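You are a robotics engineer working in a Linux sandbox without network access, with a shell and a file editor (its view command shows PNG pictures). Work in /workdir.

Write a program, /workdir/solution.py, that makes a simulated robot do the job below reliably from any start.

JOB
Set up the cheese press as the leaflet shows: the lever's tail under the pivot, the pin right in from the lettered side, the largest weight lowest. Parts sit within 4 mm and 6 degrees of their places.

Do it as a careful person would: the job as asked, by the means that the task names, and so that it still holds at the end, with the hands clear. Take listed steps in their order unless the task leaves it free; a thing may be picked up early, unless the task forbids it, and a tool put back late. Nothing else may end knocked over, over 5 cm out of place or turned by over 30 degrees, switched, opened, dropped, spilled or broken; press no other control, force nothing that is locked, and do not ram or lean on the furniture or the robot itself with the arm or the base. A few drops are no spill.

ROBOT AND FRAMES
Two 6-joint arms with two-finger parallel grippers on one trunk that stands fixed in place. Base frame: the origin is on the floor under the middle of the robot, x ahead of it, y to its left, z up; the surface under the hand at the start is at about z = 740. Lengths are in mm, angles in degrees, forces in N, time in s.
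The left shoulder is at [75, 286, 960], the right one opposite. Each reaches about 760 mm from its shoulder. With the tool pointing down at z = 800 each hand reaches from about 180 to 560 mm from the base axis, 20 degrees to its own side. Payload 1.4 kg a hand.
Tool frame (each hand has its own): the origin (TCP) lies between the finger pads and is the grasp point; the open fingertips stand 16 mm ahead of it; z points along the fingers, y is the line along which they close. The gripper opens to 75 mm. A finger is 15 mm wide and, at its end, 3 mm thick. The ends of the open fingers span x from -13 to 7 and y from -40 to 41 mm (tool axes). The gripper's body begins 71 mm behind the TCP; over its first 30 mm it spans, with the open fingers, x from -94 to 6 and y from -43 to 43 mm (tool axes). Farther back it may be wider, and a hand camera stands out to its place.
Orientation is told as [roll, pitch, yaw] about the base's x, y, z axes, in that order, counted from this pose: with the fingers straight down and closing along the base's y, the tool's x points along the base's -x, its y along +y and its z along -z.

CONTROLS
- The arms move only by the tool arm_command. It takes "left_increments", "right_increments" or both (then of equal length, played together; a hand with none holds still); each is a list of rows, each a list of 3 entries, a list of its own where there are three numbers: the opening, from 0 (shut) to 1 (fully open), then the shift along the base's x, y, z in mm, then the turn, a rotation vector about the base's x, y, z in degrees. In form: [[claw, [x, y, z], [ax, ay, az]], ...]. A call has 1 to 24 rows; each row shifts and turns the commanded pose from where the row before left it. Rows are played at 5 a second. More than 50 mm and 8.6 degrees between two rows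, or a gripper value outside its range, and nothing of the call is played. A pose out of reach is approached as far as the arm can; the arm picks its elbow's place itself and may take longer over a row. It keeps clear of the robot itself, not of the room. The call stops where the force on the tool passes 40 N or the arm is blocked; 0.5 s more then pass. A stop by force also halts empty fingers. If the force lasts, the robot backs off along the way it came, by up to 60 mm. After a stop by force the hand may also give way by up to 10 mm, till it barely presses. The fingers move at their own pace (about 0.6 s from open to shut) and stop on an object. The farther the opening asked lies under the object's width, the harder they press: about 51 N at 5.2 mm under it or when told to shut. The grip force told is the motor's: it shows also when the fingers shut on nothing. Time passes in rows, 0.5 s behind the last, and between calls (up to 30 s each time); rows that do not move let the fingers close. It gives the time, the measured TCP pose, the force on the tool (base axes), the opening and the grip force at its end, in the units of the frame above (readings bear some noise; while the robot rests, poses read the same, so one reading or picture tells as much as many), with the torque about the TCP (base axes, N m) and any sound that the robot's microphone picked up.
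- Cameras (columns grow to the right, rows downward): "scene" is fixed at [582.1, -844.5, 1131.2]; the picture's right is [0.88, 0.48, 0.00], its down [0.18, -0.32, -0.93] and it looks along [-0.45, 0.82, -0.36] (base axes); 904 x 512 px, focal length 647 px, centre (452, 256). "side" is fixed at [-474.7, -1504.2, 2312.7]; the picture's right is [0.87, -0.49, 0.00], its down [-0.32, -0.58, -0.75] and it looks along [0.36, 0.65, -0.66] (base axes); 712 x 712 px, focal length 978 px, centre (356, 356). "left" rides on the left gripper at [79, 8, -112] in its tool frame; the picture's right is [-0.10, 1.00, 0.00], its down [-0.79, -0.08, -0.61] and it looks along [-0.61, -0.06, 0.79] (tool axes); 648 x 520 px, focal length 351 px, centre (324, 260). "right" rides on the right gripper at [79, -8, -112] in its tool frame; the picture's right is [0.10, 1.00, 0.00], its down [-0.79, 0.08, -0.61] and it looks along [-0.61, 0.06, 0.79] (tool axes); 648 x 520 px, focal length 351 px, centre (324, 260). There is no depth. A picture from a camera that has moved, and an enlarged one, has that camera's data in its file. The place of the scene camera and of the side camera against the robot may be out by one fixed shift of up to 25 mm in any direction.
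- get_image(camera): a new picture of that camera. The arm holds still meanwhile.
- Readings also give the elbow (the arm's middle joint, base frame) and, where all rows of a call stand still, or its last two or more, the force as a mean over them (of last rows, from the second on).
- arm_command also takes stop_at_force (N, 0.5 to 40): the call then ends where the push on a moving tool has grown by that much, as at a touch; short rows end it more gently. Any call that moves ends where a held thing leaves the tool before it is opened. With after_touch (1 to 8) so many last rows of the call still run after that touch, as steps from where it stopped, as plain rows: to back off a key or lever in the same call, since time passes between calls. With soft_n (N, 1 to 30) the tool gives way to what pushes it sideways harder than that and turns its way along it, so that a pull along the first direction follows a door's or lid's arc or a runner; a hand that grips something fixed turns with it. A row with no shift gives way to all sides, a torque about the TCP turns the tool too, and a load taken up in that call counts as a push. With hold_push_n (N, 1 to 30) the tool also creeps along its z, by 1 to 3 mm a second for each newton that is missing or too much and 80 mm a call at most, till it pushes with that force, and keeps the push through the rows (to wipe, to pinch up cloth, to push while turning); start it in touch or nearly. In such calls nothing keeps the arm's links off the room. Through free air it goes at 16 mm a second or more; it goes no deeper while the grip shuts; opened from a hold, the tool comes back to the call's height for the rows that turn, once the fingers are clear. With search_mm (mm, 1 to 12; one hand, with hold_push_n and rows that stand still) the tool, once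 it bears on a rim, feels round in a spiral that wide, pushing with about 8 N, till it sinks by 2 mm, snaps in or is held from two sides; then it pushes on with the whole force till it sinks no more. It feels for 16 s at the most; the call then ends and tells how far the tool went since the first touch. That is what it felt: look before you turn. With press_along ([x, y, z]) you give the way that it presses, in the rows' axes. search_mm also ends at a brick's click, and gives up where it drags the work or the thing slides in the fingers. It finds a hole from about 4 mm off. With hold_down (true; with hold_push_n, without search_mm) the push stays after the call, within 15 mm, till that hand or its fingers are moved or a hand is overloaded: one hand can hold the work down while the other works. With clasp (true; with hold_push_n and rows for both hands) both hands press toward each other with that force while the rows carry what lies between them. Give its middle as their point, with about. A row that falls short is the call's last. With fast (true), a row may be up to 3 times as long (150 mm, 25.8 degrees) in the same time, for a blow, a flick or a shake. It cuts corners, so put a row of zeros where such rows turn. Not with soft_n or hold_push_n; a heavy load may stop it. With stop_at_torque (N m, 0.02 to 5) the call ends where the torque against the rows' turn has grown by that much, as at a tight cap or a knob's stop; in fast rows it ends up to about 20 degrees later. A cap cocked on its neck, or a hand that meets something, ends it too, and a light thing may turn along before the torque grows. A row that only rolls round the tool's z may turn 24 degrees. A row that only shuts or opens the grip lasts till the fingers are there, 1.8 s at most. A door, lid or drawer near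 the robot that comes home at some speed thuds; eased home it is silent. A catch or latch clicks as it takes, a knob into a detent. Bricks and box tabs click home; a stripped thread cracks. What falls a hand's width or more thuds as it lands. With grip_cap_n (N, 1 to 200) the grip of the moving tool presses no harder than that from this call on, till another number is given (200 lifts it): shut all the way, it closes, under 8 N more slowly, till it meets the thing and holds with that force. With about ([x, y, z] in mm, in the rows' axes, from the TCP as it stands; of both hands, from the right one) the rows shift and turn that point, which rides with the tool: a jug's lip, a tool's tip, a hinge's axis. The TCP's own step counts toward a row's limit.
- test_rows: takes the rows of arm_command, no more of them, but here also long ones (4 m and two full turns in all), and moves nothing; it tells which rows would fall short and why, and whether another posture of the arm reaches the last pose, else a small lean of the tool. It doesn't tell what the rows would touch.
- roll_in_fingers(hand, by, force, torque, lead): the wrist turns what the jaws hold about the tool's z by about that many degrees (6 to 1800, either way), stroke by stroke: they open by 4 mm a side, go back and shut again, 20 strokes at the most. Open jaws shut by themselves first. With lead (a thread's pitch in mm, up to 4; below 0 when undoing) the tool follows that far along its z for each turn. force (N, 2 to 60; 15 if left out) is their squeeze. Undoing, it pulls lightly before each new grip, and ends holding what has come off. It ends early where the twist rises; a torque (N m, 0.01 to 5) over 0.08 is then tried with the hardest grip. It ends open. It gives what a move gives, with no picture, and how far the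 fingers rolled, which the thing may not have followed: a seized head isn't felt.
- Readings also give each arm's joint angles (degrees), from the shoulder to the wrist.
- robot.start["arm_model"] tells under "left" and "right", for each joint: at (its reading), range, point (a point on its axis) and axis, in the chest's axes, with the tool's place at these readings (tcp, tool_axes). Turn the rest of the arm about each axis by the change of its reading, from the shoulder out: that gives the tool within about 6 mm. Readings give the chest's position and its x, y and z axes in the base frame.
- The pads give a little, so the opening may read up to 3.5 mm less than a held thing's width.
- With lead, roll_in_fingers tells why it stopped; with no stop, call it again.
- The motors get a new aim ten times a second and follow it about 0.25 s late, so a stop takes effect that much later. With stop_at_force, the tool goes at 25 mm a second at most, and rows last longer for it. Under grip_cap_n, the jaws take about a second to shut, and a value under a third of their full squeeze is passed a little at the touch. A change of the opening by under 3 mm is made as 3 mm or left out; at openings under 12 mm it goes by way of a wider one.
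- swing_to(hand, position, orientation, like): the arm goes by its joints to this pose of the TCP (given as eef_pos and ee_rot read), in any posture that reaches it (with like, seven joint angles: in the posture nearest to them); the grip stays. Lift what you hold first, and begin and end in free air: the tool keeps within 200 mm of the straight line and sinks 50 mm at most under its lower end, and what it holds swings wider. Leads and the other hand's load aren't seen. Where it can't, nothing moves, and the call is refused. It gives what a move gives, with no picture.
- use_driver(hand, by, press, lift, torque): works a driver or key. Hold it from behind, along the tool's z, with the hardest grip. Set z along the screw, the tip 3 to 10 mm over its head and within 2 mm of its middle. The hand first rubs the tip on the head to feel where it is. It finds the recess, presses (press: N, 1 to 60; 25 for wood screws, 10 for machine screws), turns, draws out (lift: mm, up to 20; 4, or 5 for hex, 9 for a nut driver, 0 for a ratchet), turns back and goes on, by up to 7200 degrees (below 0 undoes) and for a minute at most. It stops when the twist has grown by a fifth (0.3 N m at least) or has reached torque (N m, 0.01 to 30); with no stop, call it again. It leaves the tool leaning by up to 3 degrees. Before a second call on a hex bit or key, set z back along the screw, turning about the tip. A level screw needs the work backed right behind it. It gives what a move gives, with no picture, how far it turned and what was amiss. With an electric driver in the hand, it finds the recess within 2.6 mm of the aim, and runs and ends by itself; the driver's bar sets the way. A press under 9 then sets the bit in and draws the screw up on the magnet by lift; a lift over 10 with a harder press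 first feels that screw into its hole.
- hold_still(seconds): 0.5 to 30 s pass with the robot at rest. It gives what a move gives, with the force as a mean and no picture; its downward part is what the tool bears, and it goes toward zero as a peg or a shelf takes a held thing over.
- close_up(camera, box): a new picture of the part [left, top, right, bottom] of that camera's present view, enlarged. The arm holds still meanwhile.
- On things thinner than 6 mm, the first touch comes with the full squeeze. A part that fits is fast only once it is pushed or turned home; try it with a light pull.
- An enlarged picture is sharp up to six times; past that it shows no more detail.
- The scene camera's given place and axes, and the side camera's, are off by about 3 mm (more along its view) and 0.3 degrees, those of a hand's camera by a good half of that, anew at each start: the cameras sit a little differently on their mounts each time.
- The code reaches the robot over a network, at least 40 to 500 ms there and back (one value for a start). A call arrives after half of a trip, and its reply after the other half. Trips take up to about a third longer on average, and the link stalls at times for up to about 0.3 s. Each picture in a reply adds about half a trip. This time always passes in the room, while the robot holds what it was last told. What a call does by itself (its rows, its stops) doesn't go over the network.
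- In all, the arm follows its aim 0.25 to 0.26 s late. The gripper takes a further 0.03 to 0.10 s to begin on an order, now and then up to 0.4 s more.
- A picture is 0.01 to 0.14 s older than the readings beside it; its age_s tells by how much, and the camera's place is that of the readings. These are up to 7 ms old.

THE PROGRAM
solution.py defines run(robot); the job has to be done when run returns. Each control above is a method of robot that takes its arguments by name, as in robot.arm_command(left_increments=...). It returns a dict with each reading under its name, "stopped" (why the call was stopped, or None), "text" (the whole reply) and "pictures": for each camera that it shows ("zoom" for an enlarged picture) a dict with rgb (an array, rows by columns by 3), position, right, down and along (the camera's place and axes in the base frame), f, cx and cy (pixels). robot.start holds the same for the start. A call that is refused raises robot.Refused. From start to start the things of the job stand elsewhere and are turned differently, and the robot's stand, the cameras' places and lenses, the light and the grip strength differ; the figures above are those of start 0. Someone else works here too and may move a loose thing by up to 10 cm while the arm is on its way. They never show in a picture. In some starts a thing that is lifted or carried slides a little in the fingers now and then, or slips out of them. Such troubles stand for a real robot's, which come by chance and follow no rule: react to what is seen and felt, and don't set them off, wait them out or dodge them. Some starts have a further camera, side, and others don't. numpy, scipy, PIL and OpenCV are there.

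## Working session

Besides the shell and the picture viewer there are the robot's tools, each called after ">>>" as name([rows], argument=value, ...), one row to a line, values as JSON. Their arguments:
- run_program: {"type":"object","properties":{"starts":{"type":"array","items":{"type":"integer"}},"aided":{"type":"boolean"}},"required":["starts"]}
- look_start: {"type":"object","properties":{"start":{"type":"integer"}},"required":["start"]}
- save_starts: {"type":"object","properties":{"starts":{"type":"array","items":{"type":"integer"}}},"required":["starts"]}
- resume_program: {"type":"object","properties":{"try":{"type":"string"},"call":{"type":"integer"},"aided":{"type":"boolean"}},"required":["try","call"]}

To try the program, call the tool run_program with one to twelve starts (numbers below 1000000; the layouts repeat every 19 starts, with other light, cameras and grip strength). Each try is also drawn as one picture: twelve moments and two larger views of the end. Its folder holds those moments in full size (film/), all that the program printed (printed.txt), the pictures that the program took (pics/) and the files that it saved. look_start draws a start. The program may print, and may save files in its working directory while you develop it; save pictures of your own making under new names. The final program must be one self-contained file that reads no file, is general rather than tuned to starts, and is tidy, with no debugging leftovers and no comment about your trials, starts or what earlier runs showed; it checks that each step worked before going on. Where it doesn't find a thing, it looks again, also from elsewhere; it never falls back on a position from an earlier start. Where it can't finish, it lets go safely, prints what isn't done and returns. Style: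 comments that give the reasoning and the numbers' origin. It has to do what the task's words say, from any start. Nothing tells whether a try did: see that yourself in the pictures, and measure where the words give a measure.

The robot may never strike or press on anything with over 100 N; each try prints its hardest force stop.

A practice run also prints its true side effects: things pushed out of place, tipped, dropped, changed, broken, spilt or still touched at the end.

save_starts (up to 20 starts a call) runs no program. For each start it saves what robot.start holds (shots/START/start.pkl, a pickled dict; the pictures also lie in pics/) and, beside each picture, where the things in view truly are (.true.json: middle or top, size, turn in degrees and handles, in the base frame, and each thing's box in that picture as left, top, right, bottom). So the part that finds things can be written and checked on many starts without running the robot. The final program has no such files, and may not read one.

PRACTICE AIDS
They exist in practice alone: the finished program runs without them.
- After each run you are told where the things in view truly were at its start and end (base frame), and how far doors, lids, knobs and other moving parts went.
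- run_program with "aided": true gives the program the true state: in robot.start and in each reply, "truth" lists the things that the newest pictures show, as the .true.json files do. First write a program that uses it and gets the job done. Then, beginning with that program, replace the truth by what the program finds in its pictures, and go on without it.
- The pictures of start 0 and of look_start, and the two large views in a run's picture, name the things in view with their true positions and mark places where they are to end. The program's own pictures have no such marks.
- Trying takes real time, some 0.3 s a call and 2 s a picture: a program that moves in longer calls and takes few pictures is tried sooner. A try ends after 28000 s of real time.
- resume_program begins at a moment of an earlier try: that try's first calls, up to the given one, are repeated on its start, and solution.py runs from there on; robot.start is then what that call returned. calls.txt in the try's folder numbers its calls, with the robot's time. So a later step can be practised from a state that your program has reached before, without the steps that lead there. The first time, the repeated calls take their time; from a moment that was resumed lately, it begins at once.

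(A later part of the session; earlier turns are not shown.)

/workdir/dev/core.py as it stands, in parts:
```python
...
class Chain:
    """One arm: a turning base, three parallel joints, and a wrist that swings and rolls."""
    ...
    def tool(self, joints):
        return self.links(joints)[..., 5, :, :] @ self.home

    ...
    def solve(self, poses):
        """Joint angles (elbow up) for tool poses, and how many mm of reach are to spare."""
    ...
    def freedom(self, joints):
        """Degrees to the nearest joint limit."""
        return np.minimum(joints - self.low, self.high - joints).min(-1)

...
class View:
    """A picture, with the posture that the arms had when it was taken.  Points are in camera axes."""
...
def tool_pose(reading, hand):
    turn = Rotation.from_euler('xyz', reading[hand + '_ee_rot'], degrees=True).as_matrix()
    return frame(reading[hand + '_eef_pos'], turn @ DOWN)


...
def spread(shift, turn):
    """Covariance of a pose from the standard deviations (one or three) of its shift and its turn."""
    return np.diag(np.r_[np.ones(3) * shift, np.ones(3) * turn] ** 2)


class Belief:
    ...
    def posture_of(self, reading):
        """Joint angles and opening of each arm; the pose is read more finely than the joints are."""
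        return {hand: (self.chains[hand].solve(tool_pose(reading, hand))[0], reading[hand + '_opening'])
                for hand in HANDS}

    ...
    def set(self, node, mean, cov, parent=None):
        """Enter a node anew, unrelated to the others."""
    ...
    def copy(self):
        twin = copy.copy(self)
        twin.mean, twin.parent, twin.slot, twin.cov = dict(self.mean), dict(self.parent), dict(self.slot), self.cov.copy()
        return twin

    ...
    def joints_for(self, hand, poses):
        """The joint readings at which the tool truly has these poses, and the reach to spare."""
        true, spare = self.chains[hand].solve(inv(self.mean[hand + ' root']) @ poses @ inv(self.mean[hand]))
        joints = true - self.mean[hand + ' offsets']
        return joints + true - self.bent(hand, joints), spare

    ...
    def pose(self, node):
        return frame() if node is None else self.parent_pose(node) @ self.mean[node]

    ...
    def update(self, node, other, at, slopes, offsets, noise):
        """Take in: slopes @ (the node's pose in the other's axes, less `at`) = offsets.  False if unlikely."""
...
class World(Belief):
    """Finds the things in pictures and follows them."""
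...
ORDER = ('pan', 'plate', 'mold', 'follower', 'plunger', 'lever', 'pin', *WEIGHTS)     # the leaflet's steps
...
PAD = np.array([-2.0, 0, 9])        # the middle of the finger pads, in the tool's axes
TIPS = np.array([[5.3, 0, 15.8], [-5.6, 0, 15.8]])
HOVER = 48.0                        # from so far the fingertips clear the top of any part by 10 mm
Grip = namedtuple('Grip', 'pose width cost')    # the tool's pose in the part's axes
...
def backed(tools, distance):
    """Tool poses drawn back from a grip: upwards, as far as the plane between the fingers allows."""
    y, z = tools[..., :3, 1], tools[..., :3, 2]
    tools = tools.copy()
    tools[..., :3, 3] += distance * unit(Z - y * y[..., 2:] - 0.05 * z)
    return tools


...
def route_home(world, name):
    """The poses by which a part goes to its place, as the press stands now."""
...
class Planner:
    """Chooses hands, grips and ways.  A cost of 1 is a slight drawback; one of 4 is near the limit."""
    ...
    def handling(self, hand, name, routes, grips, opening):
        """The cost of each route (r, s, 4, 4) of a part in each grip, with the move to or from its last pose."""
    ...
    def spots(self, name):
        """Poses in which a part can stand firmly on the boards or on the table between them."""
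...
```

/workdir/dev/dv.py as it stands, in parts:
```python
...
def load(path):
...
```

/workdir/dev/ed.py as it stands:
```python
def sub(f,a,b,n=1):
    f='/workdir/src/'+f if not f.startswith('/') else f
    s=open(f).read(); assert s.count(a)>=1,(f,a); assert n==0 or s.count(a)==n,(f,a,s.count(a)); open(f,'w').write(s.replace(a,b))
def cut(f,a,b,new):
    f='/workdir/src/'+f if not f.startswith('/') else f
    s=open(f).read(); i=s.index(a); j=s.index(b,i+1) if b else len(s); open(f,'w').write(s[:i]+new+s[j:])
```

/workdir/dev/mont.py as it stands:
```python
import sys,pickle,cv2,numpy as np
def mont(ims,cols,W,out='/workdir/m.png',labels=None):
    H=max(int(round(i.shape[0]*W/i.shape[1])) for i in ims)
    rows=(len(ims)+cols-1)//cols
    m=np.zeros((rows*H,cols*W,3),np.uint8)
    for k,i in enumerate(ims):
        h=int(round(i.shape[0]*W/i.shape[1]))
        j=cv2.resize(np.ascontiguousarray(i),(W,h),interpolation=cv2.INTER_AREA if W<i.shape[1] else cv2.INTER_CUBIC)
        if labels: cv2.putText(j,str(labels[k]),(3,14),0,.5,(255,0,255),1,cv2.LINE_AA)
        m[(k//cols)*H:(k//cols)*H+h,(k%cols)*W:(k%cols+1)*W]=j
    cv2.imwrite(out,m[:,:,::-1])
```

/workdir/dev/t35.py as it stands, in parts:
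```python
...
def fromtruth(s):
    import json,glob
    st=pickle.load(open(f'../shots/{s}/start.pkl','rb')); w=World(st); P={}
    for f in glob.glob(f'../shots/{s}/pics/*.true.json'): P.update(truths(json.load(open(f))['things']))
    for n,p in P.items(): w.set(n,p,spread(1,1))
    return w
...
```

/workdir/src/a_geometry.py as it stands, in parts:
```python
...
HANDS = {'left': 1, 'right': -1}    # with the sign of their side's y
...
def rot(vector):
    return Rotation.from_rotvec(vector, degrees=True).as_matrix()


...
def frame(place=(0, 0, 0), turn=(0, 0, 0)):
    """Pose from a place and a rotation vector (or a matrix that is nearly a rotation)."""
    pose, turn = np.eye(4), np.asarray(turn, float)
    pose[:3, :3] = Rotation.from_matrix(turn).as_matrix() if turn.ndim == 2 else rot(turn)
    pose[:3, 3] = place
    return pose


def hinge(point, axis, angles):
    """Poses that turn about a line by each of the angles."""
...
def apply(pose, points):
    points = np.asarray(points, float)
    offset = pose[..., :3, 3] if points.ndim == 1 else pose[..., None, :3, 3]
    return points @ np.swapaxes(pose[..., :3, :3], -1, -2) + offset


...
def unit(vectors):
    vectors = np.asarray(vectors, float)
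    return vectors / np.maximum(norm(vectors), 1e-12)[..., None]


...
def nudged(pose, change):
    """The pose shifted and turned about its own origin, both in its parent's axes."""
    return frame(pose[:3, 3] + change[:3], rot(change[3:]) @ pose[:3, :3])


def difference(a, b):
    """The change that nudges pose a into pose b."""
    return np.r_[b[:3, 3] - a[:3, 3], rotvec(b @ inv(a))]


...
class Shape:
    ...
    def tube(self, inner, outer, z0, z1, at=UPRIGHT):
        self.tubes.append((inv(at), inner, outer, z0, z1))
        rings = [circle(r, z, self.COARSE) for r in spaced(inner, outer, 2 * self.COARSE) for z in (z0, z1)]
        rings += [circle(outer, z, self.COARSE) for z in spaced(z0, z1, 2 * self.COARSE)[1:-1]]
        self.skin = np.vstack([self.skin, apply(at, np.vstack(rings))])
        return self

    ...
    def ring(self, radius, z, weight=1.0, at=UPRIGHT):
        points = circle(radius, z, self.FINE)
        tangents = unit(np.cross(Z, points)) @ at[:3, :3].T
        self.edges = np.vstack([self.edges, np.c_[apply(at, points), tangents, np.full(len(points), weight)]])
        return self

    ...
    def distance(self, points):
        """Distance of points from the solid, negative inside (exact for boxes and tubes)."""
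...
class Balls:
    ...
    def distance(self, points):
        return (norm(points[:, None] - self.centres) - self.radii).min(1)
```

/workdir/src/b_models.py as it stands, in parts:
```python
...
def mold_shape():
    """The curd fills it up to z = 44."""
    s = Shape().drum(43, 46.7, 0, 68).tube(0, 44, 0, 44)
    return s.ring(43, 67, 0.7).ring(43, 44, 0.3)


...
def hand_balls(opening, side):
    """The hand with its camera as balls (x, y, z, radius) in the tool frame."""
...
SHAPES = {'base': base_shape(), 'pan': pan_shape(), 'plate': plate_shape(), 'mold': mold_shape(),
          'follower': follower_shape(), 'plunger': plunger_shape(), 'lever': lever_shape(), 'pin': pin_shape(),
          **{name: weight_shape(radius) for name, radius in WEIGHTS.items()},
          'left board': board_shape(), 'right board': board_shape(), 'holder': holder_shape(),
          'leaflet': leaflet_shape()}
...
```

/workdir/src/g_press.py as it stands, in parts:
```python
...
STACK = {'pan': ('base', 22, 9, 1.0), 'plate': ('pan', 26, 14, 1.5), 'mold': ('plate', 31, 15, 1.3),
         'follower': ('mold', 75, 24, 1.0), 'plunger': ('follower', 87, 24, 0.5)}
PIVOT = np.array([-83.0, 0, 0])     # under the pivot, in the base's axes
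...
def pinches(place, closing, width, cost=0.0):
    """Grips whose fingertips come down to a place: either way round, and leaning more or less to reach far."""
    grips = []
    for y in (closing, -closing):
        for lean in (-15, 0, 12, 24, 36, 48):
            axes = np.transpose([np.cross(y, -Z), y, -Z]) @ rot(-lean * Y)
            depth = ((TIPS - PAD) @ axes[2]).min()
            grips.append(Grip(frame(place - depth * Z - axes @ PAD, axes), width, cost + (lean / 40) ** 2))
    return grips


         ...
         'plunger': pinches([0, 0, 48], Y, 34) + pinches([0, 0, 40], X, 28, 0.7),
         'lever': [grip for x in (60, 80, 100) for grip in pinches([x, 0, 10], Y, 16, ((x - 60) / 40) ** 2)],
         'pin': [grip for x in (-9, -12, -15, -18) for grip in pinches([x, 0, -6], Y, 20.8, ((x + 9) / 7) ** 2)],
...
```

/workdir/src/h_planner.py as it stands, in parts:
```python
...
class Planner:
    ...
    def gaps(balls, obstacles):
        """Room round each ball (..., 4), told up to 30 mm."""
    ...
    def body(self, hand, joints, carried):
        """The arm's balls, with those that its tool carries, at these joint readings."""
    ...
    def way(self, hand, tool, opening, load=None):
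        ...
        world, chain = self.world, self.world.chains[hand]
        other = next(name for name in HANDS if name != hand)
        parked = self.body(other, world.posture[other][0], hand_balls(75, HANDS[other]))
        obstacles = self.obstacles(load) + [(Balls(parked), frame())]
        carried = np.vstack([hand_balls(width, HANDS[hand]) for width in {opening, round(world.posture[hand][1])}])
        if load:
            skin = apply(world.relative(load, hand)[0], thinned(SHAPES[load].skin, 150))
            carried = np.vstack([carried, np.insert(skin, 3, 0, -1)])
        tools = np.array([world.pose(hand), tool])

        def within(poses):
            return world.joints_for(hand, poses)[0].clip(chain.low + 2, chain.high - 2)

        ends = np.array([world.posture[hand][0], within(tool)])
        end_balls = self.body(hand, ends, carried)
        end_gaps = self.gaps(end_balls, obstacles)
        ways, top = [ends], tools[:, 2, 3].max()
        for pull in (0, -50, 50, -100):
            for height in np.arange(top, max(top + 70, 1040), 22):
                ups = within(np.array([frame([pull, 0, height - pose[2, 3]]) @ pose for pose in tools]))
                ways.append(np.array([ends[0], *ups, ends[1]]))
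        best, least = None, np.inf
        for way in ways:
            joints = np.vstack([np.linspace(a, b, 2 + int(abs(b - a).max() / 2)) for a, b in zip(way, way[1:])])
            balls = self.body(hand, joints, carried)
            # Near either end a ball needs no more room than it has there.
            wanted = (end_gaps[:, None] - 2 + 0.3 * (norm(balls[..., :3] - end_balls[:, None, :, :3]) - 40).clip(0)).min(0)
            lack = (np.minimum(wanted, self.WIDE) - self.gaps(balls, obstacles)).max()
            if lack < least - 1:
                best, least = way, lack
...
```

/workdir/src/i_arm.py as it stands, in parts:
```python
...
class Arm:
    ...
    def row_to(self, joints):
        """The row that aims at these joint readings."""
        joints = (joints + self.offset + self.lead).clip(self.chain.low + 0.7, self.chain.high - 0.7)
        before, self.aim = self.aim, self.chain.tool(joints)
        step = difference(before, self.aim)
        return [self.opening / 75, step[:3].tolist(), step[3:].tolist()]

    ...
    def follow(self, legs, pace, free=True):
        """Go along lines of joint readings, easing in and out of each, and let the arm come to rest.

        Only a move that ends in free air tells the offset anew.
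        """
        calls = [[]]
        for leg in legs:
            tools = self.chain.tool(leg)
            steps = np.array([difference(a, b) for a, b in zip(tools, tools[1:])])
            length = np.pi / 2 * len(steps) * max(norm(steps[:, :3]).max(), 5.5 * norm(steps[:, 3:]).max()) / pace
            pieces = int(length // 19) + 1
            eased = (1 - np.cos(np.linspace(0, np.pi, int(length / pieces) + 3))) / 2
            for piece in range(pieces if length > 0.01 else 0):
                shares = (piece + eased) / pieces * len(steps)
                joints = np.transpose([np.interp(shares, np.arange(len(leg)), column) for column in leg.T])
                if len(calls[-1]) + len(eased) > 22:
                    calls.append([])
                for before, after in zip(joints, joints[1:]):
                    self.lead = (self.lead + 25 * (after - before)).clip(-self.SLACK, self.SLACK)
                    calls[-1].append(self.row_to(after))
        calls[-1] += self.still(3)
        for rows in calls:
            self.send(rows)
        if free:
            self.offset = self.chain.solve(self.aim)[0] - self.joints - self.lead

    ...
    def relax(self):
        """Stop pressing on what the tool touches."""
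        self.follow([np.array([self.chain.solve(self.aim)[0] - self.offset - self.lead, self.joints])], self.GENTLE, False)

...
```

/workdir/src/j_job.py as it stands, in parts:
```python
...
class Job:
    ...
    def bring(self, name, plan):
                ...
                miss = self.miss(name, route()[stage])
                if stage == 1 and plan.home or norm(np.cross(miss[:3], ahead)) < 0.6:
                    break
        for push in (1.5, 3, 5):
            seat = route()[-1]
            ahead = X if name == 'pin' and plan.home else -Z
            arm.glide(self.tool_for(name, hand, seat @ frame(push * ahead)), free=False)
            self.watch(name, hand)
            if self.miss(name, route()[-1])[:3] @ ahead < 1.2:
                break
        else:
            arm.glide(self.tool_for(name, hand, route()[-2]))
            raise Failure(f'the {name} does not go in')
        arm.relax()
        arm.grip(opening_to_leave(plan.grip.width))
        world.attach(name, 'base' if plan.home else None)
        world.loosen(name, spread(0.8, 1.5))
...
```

```bash
cd /workdir/dev; cat >> dv.py <<'E'
def records(run):
    out=[]
    with open(f'/workdir/runs/{run}/rec.pkl','rb') as f:
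        while True:
            try: out.append(pickle.load(f))
            except (EOFError,pickle.UnpicklingError): return out
def at_look(R,n):
    """world as it was before look n, the view, and the truth"""
    w=World(R[0][1]); st=next(r for r in R if r[0]=='state' and r[1]==n); vars(w).update(copy.deepcopy(st[2]))
    r=next(r for r in R if r[0]=='pic' and r[1]==n); p=dict(r[3]); p['rgb']=cv2.imdecode(p['rgb'],-1)
    v=View(r[2]['camera'],p,w.posture); v.rgb=p['rgb']
    return w,v,r[4]
E
cat > t36.py <<'E'
from dv import *
np.set_printoptions(suppress=True,precision=2,linewidth=200)
def series(run):
    R=records(run); st=R[0][1]; w=World(st); aim={h:tool_pose(st,h) for h in HANDS}; out={h:[] for h in HANDS}; kind=None
    for r in R:
        if r[0]=='call' and r[1]=='arm_command':
            h='left' if 'left_increments' in r[2] else 'right'; A=[]
            for c,s,t in r[2][h+'_increments']:
                aim[h]=nudged(aim[h],np.r_[s,t]); A.append(aim[h])
            qa=w.chains[h].solve(np.array(A))[0]; q=w.posture_of(r[3])[h][0]
            out[h].append(dict(qa=qa,q=q,raw=np.array(r[3][h+'_joint angles'])[Chain.USED],open=r[3][h+'_opening'],end=False,free=None,F=r[3][h+'_wrist_force']))
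        if r[0]=='move': out[r[1]][-1].update(end=True,free=r[7],pace=r[8])
    return out,w
if __name__=='__main__':
    out,w=series(sys.argv[1]); prev=None
    for e in out[sys.argv[2]][int(sys.argv[3]):int(sys.argv[4])]:
        if prev is not None: print('da',(e['qa'][-1]-prev['qa'][-1]).round(1),'a-q',e['qa'][-1]-e['q'],'raw-q',(e['raw']-e['q']).round(1),e['free'],round(e['open']))
        prev=e
E
OMP_NUM_THREADS=1 python3 t36.py 009_start9 left 12 50
```

```text
da [0. 0. 0. 0. 0. 0.] a-q [ 0.03  0.26  0.09 -0.48 -0.04  0.31] raw-q [ 0.   0.1 -0.  -0.   0.  -0. ] None 3
da [ -0.1 -11.5  -4.9  16.3   0.1  -1. ] a-q [ 0.08 -0.31  0.21 -0.33  0.04 -0.44] raw-q [ 0.   0.1 -0.   0.   0.   0. ] True 3
da [ -0.2 -12.8 -22.3  35.1   0.   -0.2] a-q [ 0.11 -0.71  0.12  0.36  0.09 -0.31] raw-q [ 0.  -0.  -0.   0.   0.   0.1] None 3
da [ 27.2  72.2 -98.4  13.8  -0.4  73.4] a-q [ 0.08 -0.26  0.9  -0.17  0.38  0.54] raw-q [ 0.   0.2 -0.5  0.3 -0.  -0. ] None 3
da [  0.1  -4.2  39.8 -24.5  -0.    0.1] a-q [ 0.06 -0.55  0.36 -0.43  0.31  0.15] raw-q [-0.   0.1 -0.   0.1  0.  -0. ] True 3
da [-0.5 -0.2  1.6 -1.6  1.6 -1.5] a-q [ 0.07 -0.26 -0.14 -0.19  0.92 -0.3 ] raw-q [-0.   0.1 -0.2  0.2 -0.1 -0. ] True 3
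da [ 0.5  1.9 -1.3 -0.2  0.2  1.7] a-q [ 0.05 -0.    0.37 -0.31  0.73  0.26] raw-q [-0.  -0.   0.  -0.1 -0.  -0. ] True 3
da [-0.4 -1.   1.9 -0.4 -1.4 -1.6] a-q [ 0.05 -0.16 -0.26 -0.09  0.14 -0.25] raw-q [ 0.   0.1 -0.   0.   0.1  0. ] True 3
da [ 0.4  1.  -1.7  1.3  1.5  1.7] a-q [0.06 0.11 0.21 0.01 0.75 0.33] raw-q [ 0.  0.  0.  0. -0.  0.] True 3
da [-0.4 -1.1  2.  -2.4 -1.5 -1.6] a-q [-0.02 -0.56  0.5  -0.71 -0.16 -0.43] raw-q [-0.  -0.   0.  -0.1 -0.  -0. ] True 3
da [-0.1  1.4  1.2 -2.3 -0.1  1.1] a-q [-0.04  0.46  0.18 -0.81  0.09  0.63] raw-q [ 0.   0.1 -0.1  0.1  0.   0. ] False 3
da [ 0.3 -1.   0.3  1.2 -0.2 -1.1] a-q [ 0.05 -0.29  0.38  0.11 -0.1  -0.31] raw-q [-0.1  0.1 -0.1  0.1 -0.   0. ] False 3
da [0. 0. 0. 0. 0. 0.] a-q [-0.02 -0.12 -0.17  0.18 -0.12 -0.29] raw-q [-0.  -0.1  0.1 -0.1 -0.  -0. ] None 9
da [-0.1 -4.  -4.5  8.5 -0.  -0.2] a-q [-0.03 -0.26 -0.08  0.37 -0.08 -0.33] raw-q [ 0.  -0.  -0.1  0.1  0.   0. ] True 9
da [ -0.1   7.7 -44.   21.1  -0.   -0.1] a-q [ 0.   -0.45  1.58 -0.16 -0.   -0.19] raw-q [-0.1 -0.3  0.5 -0.3  0.   0.1] None 21
da [-13.4   1.1  -2.2  -0.    4.9  41.6] a-q [ 0.04  1.68 -2.79  1.44  0.31  0.2 ] raw-q [-0.   0.1  0.  -0.  -0.  -0. ] None 21
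da [-13.4   1.1  -2.2  -0.    4.   40.6] a-q [-0.01  2.66 -5.67  2.76  0.41  0.52] raw-q [-0.   0.3 -0.6  0.3 -0.1  0. ] None 21
da [-13.4   0.5  -1.   -0.6   4.   40.6] a-q [-0.07  1.52 -3.57  1.38  0.34  0.5 ] raw-q [ 0.  -0.5  0.9 -0.5  0.  -0.1] None 21
da [  0.4  -8.7  48.8 -19.3  -0.1   0.1] a-q [-0.05 -0.05 -0.43 -0.04  0.14 -0.02] raw-q [-0.   0.   0.  -0.   0.  -0.1] True 21
da [-0.7  2.4  2.2 -4.  -1.4 -2.2] a-q [-0.04  0.59 -0.46 -0.08 -0.36 -0.43] raw-q [-0.   0.1 -0.1  0.2  0.  -0.1] True 21
da [ 0.4  1.9  1.9 -3.8  1.1  1.5] a-q [ 0.02  0.88 -0.62  0.04  0.2   0.51] raw-q [ 0.1  0.1 -0.2  0.1 -0.   0.1] True 21
da [-0.3  0.4 -0.9  1.4 -1.2 -1.1] a-q [-0.12  0.44 -0.2   0.18 -0.58 -0.53] raw-q [ 0.   0.  -0.1 -0.  -0.  -0. ] True 21
da [0. 0. 0. 0. 0. 0.] a-q [-0.07  0.34 -0.02 -0.   -0.66 -0.5 ] raw-q [-0.  -0.   0.1 -0.1 -0.1  0. ] None 3
da [ 0.2 -3.9 -5.1  8.5  0.1  0.3] a-q [-0.04 -0.37  0.05  0.02 -0.36 -0.06] raw-q [-0.  -0.   0.  -0.1 -0.1 -0. ] True 3
da [ -0.4   4.8 -47.   17.1   0.2  -0.4] a-q [-0.07  2.51 -4.44  2.62 -0.24 -0.32] raw-q [ 0.   0.5 -1.   0.5 -0.  -0.1] None 3
da [ 18.4   0.1  -0.    0.   -3.  -33.1] a-q [ 0.01  3.67 -6.77  3.15 -0.23 -0.76] raw-q [ 0.  -0.2  0.5 -0.3  0.  -0. ] None 3
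da [ 18.2   0.1  -0.    0.   -2.9 -33.1] a-q [ 0.06  0.51 -0.35  0.58 -0.04 -0.76] raw-q [-0.  -0.3  0.6 -0.3 -0.  -0.1] None 3
da [  0.1  -3.6  44.  -29.4   0.6   1.1] a-q [-0.09  0.08 -0.4  -0.23  0.4   0.07] raw-q [ 0.  -0.  -0.1  0.   0.   0.1] True 3
da [-0.5  1.8 -0.8 -0.4 -0.8 -1.4] a-q [-0.23  0.85 -0.55 -0.12 -0.4  -0.46] raw-q [-0.   0.1 -0.1  0.1 -0.1 -0. ] True 3
da [-0.1  1.   1.3 -0.8 -0.1  1.7] a-q [ 0.01  0.9  -0.91  0.15 -0.04  0.48] raw-q [-0.  -0.1  0.  -0.  -0.  -0. ] True 3
da [ 0.4 -0.6 -1.2  1.2  1.2 -0.4] a-q [-0.01  0.21 -0.1   0.27  0.35 -0.1 ] raw-q [ 0.   0.   0.1 -0.1  0.   0. ] True 3
da [-0.2 -0.2  1.9 -2.1 -1.4 -0.9] a-q [-0.    0.19 -0.32 -0.3   0.02 -0.35] raw-q [-0.   0.1 -0.1  0.   0.  -0. ] True 3
da [ 0.2 -0.2 -1.1  1.5  1.5  1.5] a-q [ 0.05  0.16 -0.84  0.56  0.63  0.3 ] raw-q [-0.  -0.   0.   0.  -0.  -0.1] True 3
da [ 0.   1.9  2.2 -4.4 -1.1 -1.3] a-q [-0.05  0.85 -0.43 -0.64 -0.21 -0.52] raw-q [-0.  -0.   0.1 -0.1 -0.1 -0.1] False 3
da [ 0.1 -0.7  0.1  1.2 -0.1 -0.2] a-q [ 0.03  0.36 -0.46  0.56 -0.15 -0.52] raw-q [ 0.1  0.1 -0.1  0.1  0.1  0. ] False 3
da [0. 0. 0. 0. 0. 0.] a-q [ 0.03  0.2  -0.18  0.3  -0.18 -0.54] raw-q [ 0.1 -0.1  0.1 -0.2 -0.1 -0. ] None 10
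da [-0.3 -3.  -6.3  8.8 -0.1 -0.2] a-q [-0.16  0.1  -0.84  0.61 -0.31 -0.46] raw-q [-0.1  0.1 -0.1  0.  -0.  -0. ] True 10
```

```bash
cd /workdir/dev; cat > t37.py <<'E'
from t35 import *
for s in (12,15,3,16,17,9):
    w=fromtruth(s); pl=Planner(w)
    for n in ORDER[:5]: w.set(n,route_home(w,n)[-1],spread(1,1))
    R=route_home(w,'lever'); print(s,'axis',w.pose('base')[:3,3],'leaflet',w.pose('leaflet')[:2,3])
    for hand in HANDS:
        rows=[]
        for x in (40,50,60,80,100,120):
            for y in (Y,-Y):
                for lean in range(-36,61,6):
                    axes=np.transpose([np.cross(y,-Z),y,-Z])@rot(-lean*Y); depth=((TIPS-PAD)@axes[2]).min()
                    g=Grip(frame([x,0,10]-depth*Z-axes@PAD,axes),16,0)
                    tools=R@g.pose; tools=np.concatenate([tools,backed(tools[-1:],HOVER)])
                    q,sp=w.joints_for(hand,tools); fr=w.chains[hand].freedom(q)
                    if sp.min()>-10 and fr.min()>0:
                        c=pl.handling(hand,'lever',R[None],[g],opening_to_leave)[0,0]
                        own=(SHAPES['lever'].distance(apply(g.pose,hand_balls(34,1)[:,:3]))-hand_balls(34,1)[:,3]).min()
                        rows.append((c,x,y[1],lean,sp.min(),fr.min(),own))
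        rows.sort(key=lambda r:(r[0],-r[4]))
        print('  ',hand,' | '.join('c%.1f x%d %+d l%d sp%.0f fr%.0f own%.0f'%r for r in rows[:4]))
E
OMP_NUM_THREADS=1 python3 t37.py
```

```text
Traceback (most recent call last):
  File "/workdir/dev/t37.py", line 5, in <module>
    R=route_home(w,'lever'); print(s,'axis',w.pose('base')[:3,3],'leaflet',w.pose('leaflet')[:2,3])
                                                                           ~~~~~~^^^^^^^^^^^
  File "/workdir/dev/core.py", line 821, in pose
    return frame() if node is None else self.parent_pose(node) @ self.mean[node]
                                        ~~~~~~~~~~~~~~~~^^^^^^
  File "/workdir/dev/core.py", line 818, in parent_pose
    return self.flange(node) if node in HANDS else self.pose(self.parent[node])
                                                             ~~~~~~~~~~~^^^^^^
KeyError: 'leaflet'
```

```bash
cd /workdir/dev; sed -i "s/,'leaflet',w.pose('leaflet')\[:2,3\])/,'leaflet',w.pose('leaflet')[:2,3] if 'leaflet' in w.mean else None)/" t37.py; OMP_NUM_THREADS=1 python3 t37.py
```

```text
12 axis [525.4  99.9 739.5] leaflet None
   left cinf x40 +1 l60 sp57 fr28 own5 | cinf x50 +1 l60 sp56 fr29 own-5 | cinf x60 +1 l60 sp54 fr30 own-15 | cinf x80 +1 l60 sp49 fr31 own-17
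   right c0.1 x120 -1 l60 sp31 fr28 own1 | c0.1 x100 -1 l60 sp30 fr30 own-19 | c0.2 x80 -1 l60 sp28 fr31 own-5 | c0.4 x60 -1 l60 sp25 fr32 own3
15 axis [528.  -65.  739.5] leaflet None
   left cinf x40 +1 l60 sp1 fr18 own5 | cinf x50 +1 l60 sp-4 fr12 own-5 | cinf x60 +1 l60 sp-9 fr12 own-15
   right c0.1 x40 +1 l-36 sp39 fr16 own-16 | c0.1 x50 +1 l-36 sp38 fr15 own-18 | c0.1 x40 -1 l54 sp35 fr17 own-13 | c0.1 x50 -1 l54 sp34 fr15 own-4
3 axis [441.2 -66.6 739.5] leaflet None
   left cinf x40 +1 l60 sp80 fr48 own5 | cinf x50 +1 l60 sp74 fr48 own-5 | cinf x60 +1 l60 sp67 fr49 own-15 | cinf x40 +1 l54 sp59 fr51 own5
   right c0.1 x40 +1 l30 sp46 fr34 own9 | c0.1 x50 +1 l30 sp39 fr33 own9 | c0.2 x60 +1 l30 sp32 fr31 own9 | c0.3 x120 +1 l42 sp34 fr46 own9
16 axis [430.6  -8.1 739.5] leaflet None
   left c2.2 x40 +1 l30 sp12 fr18 own9 | c3.2 x50 +1 l30 sp7 fr16 own9 | c3.6 x120 +1 l42 sp6 fr29 own9 | c6.2 x80 +1 l36 sp9 fr23 own9
   right c0.0 x60 -1 l60 sp154 fr31 own3 | c0.0 x50 -1 l60 sp153 fr31 own-6 | c0.0 x40 -1 l60 sp152 fr32 own-13 | c0.0 x80 -1 l60 sp152 fr30 own-5
17 axis [385.5 -46.9 739.5] leaflet [534.5 -95.3]
   left c0.9 x40 +1 l30 sp21 fr28 own9 | c1.9 x50 +1 l30 sp13 fr26 own9 | c3.4 x60 +1 l30 sp6 fr22 own9 | c3.5 x120 +1 l42 sp7 fr30 own9
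   right c0.0 x40 +1 l-36 sp124 fr25 own-16 | c0.0 x50 +1 l-36 sp122 fr23 own-18 | c0.0 x40 +1 l-30 sp121 fr24 own-17 | c0.0 x60 +1 l-36 sp120 fr22 own-14
9 axis [427.4   4.9 739.5] leaflet None
   left c0.7 x40 +1 l30 sp23 fr24 own9 | c1.4 x50 +1 l30 sp17 fr22 own9 | c1.9 x120 +1 l42 sp15 fr36 own9 | c2.4 x60 +1 l30 sp11 fr20 own9
   right c0.0 x40 -1 l60 sp128 fr30 own-13 | c0.0 x50 -1 l60 sp127 fr30 own-6 | c0.0 x60 -1 l60 sp125 fr29 own3 | c0.0 x80 -1 l60 sp121 fr29 own-5
```

```bash
cd /workdir/dev; python3 - <<'E'
from ed import *
sub('g_press.py',"for lean in (-15, 0, 12, 24, 36, 48):","for lean in (-15, 0, 12, 22, 30, 37, 43, 48):")
sub('g_press.py',"for x in (60, 80, 100) for grip in pinches([x, 0, 10], Y, 16, ((x - 60) / 40) ** 2)]","for x in (40, 55, 70, 85, 100, 115) for grip in pinches([x, 0, 10], Y, 16, ((x - 55) / 35) ** 2)]")
sub('g_press.py',"'follower': ('mold', 75, 24, 1.0), 'plunger': ('follower', 87, 24, 0.5)}","'follower': ('mold', 76, 23, 1.0), 'plunger': ('follower', 88, 24, 0.5)}")
sub('b_models.py','The curd fills it up to z = 44.','The curd fills it up to z = 45.')
sub('b_models.py',"tube(0, 44, 0, 44)\n    return s.ring(43, 67, 0.7).ring(43, 44, 0.3)","tube(0, 44, 0, 45)\n    return s.ring(43, 67, 0.7).ring(43, 45, 0.3)")
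# ways: lean out instead of stretching
cut('h_planner.py','''        def within(poses):''','''        best, least = None, np.inf''','''        def lifted(pose, pull, height):
            """Joint readings for the pose at a height, leaning outwards if it is hard to reach there."""
            pose = frame([pull, 0, height - pose[2, 3]]) @ pose
            leans = np.arange(0, 41, 5)
            axis = unit(np.cross(pose[:3, 3] - chain.points[0], Z))
            strain, joints = self.strain(hand, hinge(pose[:3, 3], axis, leans) @ pose)
            return joints[(strain + (leans / 20) ** 2).argmin()] if np.isfinite(strain).any() else None

        ends = np.array([world.posture[hand][0], world.joints_for(hand, tool)[0].clip(chain.low + 2, chain.high - 2)])
        end_balls = self.body(hand, ends, carried)
        end_gaps = self.gaps(end_balls, obstacles)
        ways, top = [ends], tools[:, 2, 3].max()
        for pull in (0, -50, 50, -100):
            for height in np.arange(top, max(top + 70, 1040), 22):
                ups = [lifted(pose, pull, height) for pose in tools]
                if all(up is not None for up in ups):
                    ways.append(np.array([ends[0], *ups, ends[1]]))
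''')
sub('h_planner.py',"        tools = np.array([world.pose(hand), tool])\n\n","        tools = np.array([world.pose(hand), tool])\n\n")
# cartesian offset
sub('i_arm.py','''        joints = (joints + self.offset + self.lead).clip(self.chain.low + 0.7, self.chain.high - 0.7)
        before, self.aim = self.aim, self.chain.tool(joints)
''','''        joints = (joints + self.lead).clip(self.chain.low + 1.2, self.chain.high - 1.2)
        before, self.aim = self.aim, nudged(self.chain.tool(joints), self.offset)
''')
sub('i_arm.py',"self.offset = self.chain.solve(self.aim)[0] - self.joints - self.lead","self.offset = difference(self.chain.tool(self.joints + self.lead), self.aim)")
sub('i_arm.py',"self.chain.solve(self.aim)[0] - self.offset - self.lead, self.joints]","self.chain.solve(nudged(self.aim, -self.offset))[0] - self.lead, self.joints]")
sub('j_job.py',"@ ahead < 1.2:","@ ahead < (1.2 if push < 5 and name == 'pin' else 2.5):")
E
cd ..; python3 build.py dev/hooks.py; cd dev; export OMP_NUM_THREADS=1; python3 t35.py 12 15 16 2 > /tmp/a.txt 2>&1 & python3 t35.py 3 9 17 13 > /tmp/b.txt 2>&1; wait; cat /tmp/a.txt /tmp/b.txt
```

```text
12 y-87 10s panL 0.1/-0/z1018 plateL 0.1/12/z980 moldL 0.9/37/z873 folloR 1.2/43/z914 plungR 3.6/48/z926 lever: FAIL pinR 1.8/48/z964 largeR 1.3/37/z1012 mediuR 1.1/37/z1012 smallR 0.9/37/z990
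15 y-90 19s panL 0.6/30/z953 plateL 0.6/30/z980 moldR 0.1/-0/z873 folloR 0.4/22/z915 plungR 1.4/30/z928 leverL 9.8/-0/z824 DOWN[402. 212. 750.] y-100 leverR 2.6/48/z992 pinR 0.6/30/z988 largeR 0.9/22/z991 mediuR 0.6/22/z991 smallR 0.6/30/z990
16 y-93 17s panL 0.0/-0/z1018 plateL 0.1/-0/z979 moldR 0.1/-0/z873 folloR 0.2/-15/z915 plungR 0.6/30/z958 leverL 3.0/30/z994 pinR 0.6/12/z988 largeR 0.7/12/z991 mediuR 0.4/12/z991 smallR 0.4/22/z991
2 y-88 16s panL 0.2/12/z1019 plateL 0.3/22/z1002 moldR 0.2/-15/z874 folloR 0.6/30/z915 plungR 1.6/43/z957 leverL 8.8/-0/z978 DOWN[457. 259. 750.] y-120 leverR 1.5/43/z993 pinR 0.7/30/z988 largeR 0.9/22/z991 mediuR 0.6/22/z991 smallR 0.9/37/z990
3 y-5 13s panL 0.1/12/z821 plateL 0.3/22/z848 moldR 0.1/-0/z873 folloR 0.1/-0/z914 plungR 1.3/30/z928 leverL 8.3/-0/z824 DOWN[369. 149. 750.] y80 leverR 1.1/30/z994 pinR 0.5/12/z900 largeR 2.0/48/z1011 mediuR 1.7/48/z1011 smallR 1.6/48/z989
9 y-87 10s panL 0.0/-0/z996 plateL 0.0/-0/z1001 moldR 0.1/-0/z873 folloR 0.2/12/z893 plungR 0.5/22/z936 leverL 1.5/30/z972 pinR 1.7/12/z988 largeR 0.7/12/z991 mediuR 0.4/12/z991 smallR 0.3/12/z991
17 y-79 13s panR 0.1/12/z953 plateL 0.1/12/z1002 moldR 0.0/-0/z873 folloR 0.1/-0/z892 plungR 0.2/12/z936 leverL 1.7/30/z972 pinR 2.0/-0/z987 largeR 0.7/12/z991 mediuR 0.4/12/z991 smallR 0.2/12/z991
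13 y-92 11s panL 0.0/-0/z820 plateL 0.2/12/z1002 moldL 0.9/37/z961 folloR 0.9/37/z892 plungR 3.0/48/z926 leverL 1.4/30/z994 pinR 1.9/30/z965 largeR 1.0/30/z1012 mediuR 0.8/30/z1012 smallR 0.6/30/z990
```

>>> run_program(starts=[9,5,14,7], aided=true)

```text
start 9: the program ran to its end; ended at 393 s after 181 calls; force stops 0; side effects: press lever is still touched; picture: runs/010_start9/film.png
truly, at the start (base frame, mm): cheese press base middle [430.0, -45.0, 832.0], turned -87.0 degrees; whey pan middle [322.0, 238.0, 759.0], turned -91.0 degrees; draining plate middle [477.0, 236.0, 760.0], turned -91.0 degrees; cheese mold middle [320.0, -310.0, 784.0], turned -90.0 degrees; curd follower middle [435.0, -305.0, 768.0], turned -90.0 degrees; forked plunger middle [528.0, -335.0, 788.0], turned 19.0 degrees; press lever middle [398.0, 352.0, 787.0], turned -1.0 degrees; plunger pin middle [307.0, -417.0, 759.0], turned -90.0 degrees; large iron weight middle [385.0, -417.0, 757.0], turned -90.0 degrees; medium iron weight middle [457.0, -404.0, 757.0], turned 77.0 degrees; small iron weight middle [528.0, -413.0, 757.0], turned -94.0 degrees; cheese press parts board middle [398.0, 267.0, 749.0], turned -91.0 degrees; cheese press parts board middle [405.0, -355.0, 752.0], turned -90.0 degrees
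truly, at the end (base frame, mm): cheese press base middle [430.0, -45.0, 832.0], turned -87.0 degrees; whey pan middle [428.0, 5.0, 771.0], turned -45.0 degrees; draining plate middle [427.0, 5.0, 776.0], turned 168.0 degrees; cheese mold middle [427.0, 4.0, 805.0], turned 60.0 degrees; curd follower middle [427.0, 4.0, 834.0], turned -72.0 degrees; forked plunger middle [427.0, 3.0, 866.0], turned 93.0 degrees; press lever middle [429.0, -87.0, 923.0], turned -88.0 degrees; plunger pin middle [307.0, -417.0, 759.0], turned -90.0 degrees; large iron weight middle [385.0, -417.0, 757.0], turned -90.0 degrees; medium iron weight middle [457.0, -404.0, 757.0], turned 77.0 degrees; small iron weight middle [528.0, -413.0, 757.0], turned -94.0 degrees; cheese press leaflet middle [684.0, -80.0, 873.0], turned -95.0 degrees; cheese press parts board middle [405.0, -355.0, 752.0], turned -90.0 degrees; cheese press parts board middle [398.0, 267.0, 749.0], turned -91.0 degrees; blue t-shirt middle [585.0, -616.0, 768.0], its own corners (two of the hem, then the upper outer ends) [[522.0, -598.0, 742.0], [551.0, -685.0, 742.0], [581.0, -712.0, 741.0], [541.0, -534.0, 741.0]], the middle of its top edge [685.0, -637.0, 742.0], 20% lying open
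lever: the lever has slipped
Not done: lever, pin, large weight, medium weight, small weight (the lever has slipped)

start 5: the program ran to its end; ended at 291 s after 118 calls; force stops 0; side effects: press mold is still touched; picture: runs/010_start5/film.png
truly, at the start (base frame, mm): cheese press base middle [446.0, 40.0, 832.0], turned -1.0 degrees; whey pan middle [371.0, 383.0, 759.0], turned -93.0 degrees; draining plate middle [504.0, 275.0, 757.0], turned 174.0 degrees; cheese mold middle [325.0, -166.0, 784.0], turned -12.0 degrees; curd follower middle [485.0, -155.0, 768.0], turned -90.0 degrees; forked plunger middle [570.0, -155.0, 788.0], turned -90.0 degrees; press lever middle [451.0, 494.0, 787.0], turned -3.0 degrees; plunger pin middle [357.0, -267.0, 759.0], turned -90.0 degrees; large iron weight middle [435.0, -267.0, 757.0], turned -90.0 degrees; medium iron weight middle [505.0, -267.0, 757.0], turned -90.0 degrees; small iron weight middle [584.0, -277.0, 757.0], turned -49.0 degrees; cheese press parts board middle [455.0, -205.0, 752.0], turned -90.0 degrees; cheese press parts board middle [448.0, 409.0, 749.0], turned -93.0 degrees; blue t-shirt middle [635.0, -466.0, 768.0], its own corners (two of the hem, then the upper outer ends) [[572.0, -448.0, 742.0], [601.0, -535.0, 742.0], [631.0, -562.0, 741.0], [591.0, -383.0, 741.0]], the middle of its top edge [735.0, -487.0, 742.0], 20% lying open
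truly, at the end (base frame, mm): cheese press base middle [446.0, 40.0, 832.0], turned -1.0 degrees; whey pan middle [394.0, 41.0, 771.0], turned 56.0 degrees; draining plate middle [393.0, 42.0, 776.0], turned 127.0 degrees; cheese mold middle [389.0, 39.0, 819.0], turned 58.0 degrees; curd follower middle [485.0, -155.0, 768.0], turned -90.0 degrees; forked plunger middle [570.0, -155.0, 788.0], turned -90.0 degrees; press lever middle [451.0, 494.0, 787.0], turned -3.0 degrees; plunger pin middle [357.0, -267.0, 759.0], turned -90.0 degrees; large iron weight middle [435.0, -267.0, 757.0], turned -90.0 degrees; medium iron weight middle [505.0, -267.0, 757.0], turned -90.0 degrees; small iron weight middle [584.0, -277.0, 757.0], turned -49.0 degrees; cheese press parts board middle [455.0, -205.0, 752.0], turned -90.0 degrees; cheese press parts board middle [448.0, 409.0, 749.0], turned -93.0 degrees; cheese press leaflet middle [725.0, 27.0, 873.0], turned -89.0 degrees
mold: the mold does not go in
Not done: mold, follower, plunger, lever, pin, large weight, medium weight, small weight (the mold does not go in)

start 14: the program ran to its end; ended at 444 s after 184 calls; force stops 0; side effects: none; picture: runs/010_start14/film.png
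truly, at the start (base frame, mm): cheese press base middle [402.0, -55.0, 832.0], turned -92.0 degrees; whey pan middle [318.0, 230.0, 759.0], turned -135.0 degrees; draining plate middle [481.0, 238.0, 760.0], turned -90.0 degrees; cheese mold middle [315.0, -315.0, 784.0], turned -86.0 degrees; curd follower middle [429.0, -302.0, 768.0], turned -86.0 degrees; forked plunger middle [514.0, -297.0, 788.0], turned -86.0 degrees; press lever middle [400.0, 353.0, 787.0], turned 0.0 degrees; plunger pin middle [309.0, -423.0, 759.0], turned -86.0 degrees; large iron weight middle [387.0, -417.0, 757.0], turned -86.0 degrees; medium iron weight middle [457.0, -413.0, 757.0], turned -86.0 degrees; small iron weight middle [541.0, -385.0, 757.0], turned -124.0 degrees; cheese press parts board middle [403.0, -354.0, 752.0], turned -86.0 degrees; cheese press parts board middle [401.0, 268.0, 749.0], turned -90.0 degrees; blue t-shirt middle [585.0, -616.0, 768.0], its own corners (two of the hem, then the upper outer ends) [[522.0, -598.0, 742.0], [551.0, -685.0, 742.0], [581.0, -712.0, 741.0], [541.0, -534.0, 741.0]], the middle of its top edge [685.0, -637.0, 742.0], 20% lying open
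truly, at the end (base frame, mm): cheese press base middle [402.0, -55.0, 832.0], turned -92.0 degrees; whey pan middle [404.0, -4.0, 771.0], turned 169.0 degrees; draining plate middle [403.0, -4.0, 776.0], turned 144.0 degrees; cheese mold middle [404.0, -4.0, 805.0], turned -41.0 degrees; curd follower middle [403.0, -4.0, 834.0], turned 122.0 degrees; forked plunger middle [402.0, -4.0, 866.0], turned 87.0 degrees; press lever middle [401.0, 316.0, 766.0], turned 1.0 degrees; plunger pin middle [309.0, -423.0, 759.0], turned -86.0 degrees; large iron weight middle [387.0, -418.0, 757.0], turned -86.0 degrees; medium iron weight middle [457.0, -413.0, 757.0], turned -86.0 degrees; small iron weight middle [541.0, -385.0, 757.0], turned -124.0 degrees; cheese press parts board middle [401.0, 268.0, 749.0], turned -90.0 degrees; cheese press parts board middle [403.0, -354.0, 752.0], turned -86.0 degrees; blue t-shirt middle [585.0, -616.0, 768.0], its own corners (two of the hem, then the upper outer ends) [[522.0, -598.0, 742.0], [551.0, -685.0, 742.0], [581.0, -712.0, 741.0], [541.0, -534.0, 741.0]], the middle of its top edge [685.0, -637.0, 742.0], 20% lying open
lever: the left arm stopped short: stopped in row 10 (left hand): the held thing left the tool; the commanded pose is now the measured one
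Not done: lever, pin, large weight, medium weight, small weight (the left arm stopped short: stopped in row 10 (left hand): the held thing left the tool; the commanded pose is now the measured one)

start 7: the program ran to its end; ended at 88 s after 26 calls; force stops 0; side effects: none; picture: runs/010_start7/film.png
truly, at the start (base frame, mm): cheese press base middle [357.0, -66.0, 832.0], turned -91.0 degrees; whey pan middle [258.0, 232.0, 759.0], turned -94.0 degrees; draining plate middle [413.0, 221.0, 760.0], turned -94.0 degrees; cheese mold middle [270.0, -310.0, 784.0], turned -90.0 degrees; curd follower middle [408.0, -308.0, 768.0], turned 4.0 degrees; forked plunger middle [487.0, -340.0, 788.0], turned -137.0 degrees; press lever middle [341.0, 341.0, 787.0], turned -4.0 degrees; plunger pin middle [257.0, -417.0, 759.0], turned -90.0 degrees; large iron weight middle [335.0, -417.0, 757.0], turned -90.0 degrees; medium iron weight middle [405.0, -417.0, 757.0], turned -90.0 degrees; small iron weight middle [489.0, -425.0, 757.0], turned 147.0 degrees; cheese press parts board middle [355.0, -355.0, 752.0], turned -90.0 degrees; cheese press parts board middle [335.0, 256.0, 749.0], turned -94.0 degrees; blue t-shirt middle [535.0, -616.0, 768.0], its own corners (two of the hem, then the upper outer ends) [[472.0, -598.0, 742.0], [501.0, -685.0, 742.0], [531.0, -712.0, 741.0], [491.0, -534.0, 741.0]], the middle of its top edge [635.0, -637.0, 742.0], 20% lying open; cheese press leaflet middle [625.0, -82.0, 873.0], turned -90.0 degrees
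truly, at the end (base frame, mm): cheese press base middle [357.0, -66.0, 832.0], turned -91.0 degrees; whey pan middle [258.0, 232.0, 759.0], turned -94.0 degrees; draining plate middle [413.0, 221.0, 760.0], turned -94.0 degrees; cheese mold middle [270.0, -310.0, 784.0], turned -90.0 degrees; curd follower middle [408.0, -308.0, 768.0], turned 4.0 degrees; forked plunger middle [487.0, -340.0, 788.0], turned -137.0 degrees; press lever middle [341.0, 341.0, 787.0], turned -4.0 degrees; plunger pin middle [257.0, -417.0, 759.0], turned -90.0 degrees; large iron weight middle [335.0, -417.0, 757.0], turned -90.0 degrees; medium iron weight middle [405.0, -417.0, 757.0], turned -90.0 degrees; small iron weight middle [489.0, -425.0, 757.0], turned 147.0 degrees; cheese press parts board middle [335.0, 256.0, 749.0], turned -94.0 degrees; cheese press parts board middle [355.0, -355.0, 752.0], turned -90.0 degrees; blue t-shirt middle [535.0, -616.0, 768.0], its own corners (two of the hem, then the upper outer ends) [[472.0, -598.0, 742.0], [501.0, -685.0, 742.0], [531.0, -712.0, 741.0], [491.0, -534.0, 741.0]], the middle of its top edge [635.0, -637.0, 742.0], 20% lying open
pan: the left arm stopped short: out of reach
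Not done: pan, plate, mold, follower, plunger, lever, pin, large weight, medium weight, small weight (the left arm stopped short: out of reach)
```

```bash
cd /workdir/dev; cat > t38.py <<'E'
from t35 import *
s=12
w=fromtruth(s); pl=Planner(w)
for n in ORDER[:5]: w.set(n,route_home(w,n)[-1],spread(1,1))
R=route_home(w,'lever'); sp_=pl.spots('lever')[:,None]; print(len(sp_))
hand='right'
for x in (55,70,85,100,115,130):
    o=[]
    for lean in (37,43,48,52,56):
        y=-Y
        axes=np.transpose([np.cross(y,-Z),y,-Z])@rot(-lean*Y); depth=((TIPS-PAD)@axes[2]).min()
        g=Grip(frame([x,0,10]-depth*Z-axes@PAD,axes),16,0)
        tools=R@g.pose; tools=np.concatenate([tools,backed(tools[-1:],HOVER)])
        q,sp=w.joints_for(hand,tools)
        c=pl.handling(hand,'lever',R[None],[g],opening_to_leave)[0,0]
        own=(SHAPES['lever'].distance(apply(g.pose,hand_balls(34,-1)[:,:3]))-hand_balls(34,-1)[:,3]).min()
        o.append('l%d sp%.0f/%.0f c%.1f own%.0f pick%.1f'%(lean,sp[0],sp[-1],c,own,pl.handling(hand,'lever',sp_,[g],opening_to_take).min()))
    print(x,' | '.join(o))
E
OMP_NUM_THREADS=1 python3 t38.py
```

```text
48
55 l37 sp-20/-31 cinf own9 pick0.2 | l43 sp-7/-17 cinf own6 pick1.2 | l48 sp3/-5 cinf own4 pick1.7 | l52 sp12/4 c3.7 own-0 pick3.5 | l56 sp21/14 c1.7 own-1 pick3.7
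70 l37 sp-15/-26 cinf own9 pick0.0 | l43 sp-4/-13 cinf own9 pick0.0 | l48 sp6/-1 cinf own9 pick0.1 | l52 sp14/8 c2.9 own9 pick0.2 | l56 sp22/17 c1.3 own9 pick1.6
85 l37 sp-12/-21 cinf own9 pick0.0 | l43 sp-1/-9 cinf own9 pick0.0 | l48 sp9/2 cinf own5 pick0.3 | l52 sp16/11 c2.3 own-1 pick2.5 | l56 sp24/19 c1.0 own-6 pickinf
100 l37 sp-8/-17 cinf own9 pick0.0 | l43 sp2/-5 cinf own2 pick1.3 | l48 sp11/5 c3.6 own-5 pickinf | l52 sp17/13 c1.9 own-11 pickinf | l56 sp24/21 c0.8 own-16 pickinf
115 l37 sp-6/-13 cinf own4 pick0.6 | l43 sp4/-2 cinf own-2 pick3.0 | l48 sp12/7 c3.0 own-6 pickinf | l52 sp18/15 c1.6 own-9 pickinf | l56 sp25/23 c0.6 own-7 pickinf
130 l37 sp-3/-10 cinf own4 pick0.6 | l43 sp6/1 cinf own2 pick1.4 | l48 sp13/9 c2.6 own2 pick1.1 | l52 sp19/16 c1.4 own4 pick0.5 | l56 sp24/24 c0.5 own7 pick0.8
```

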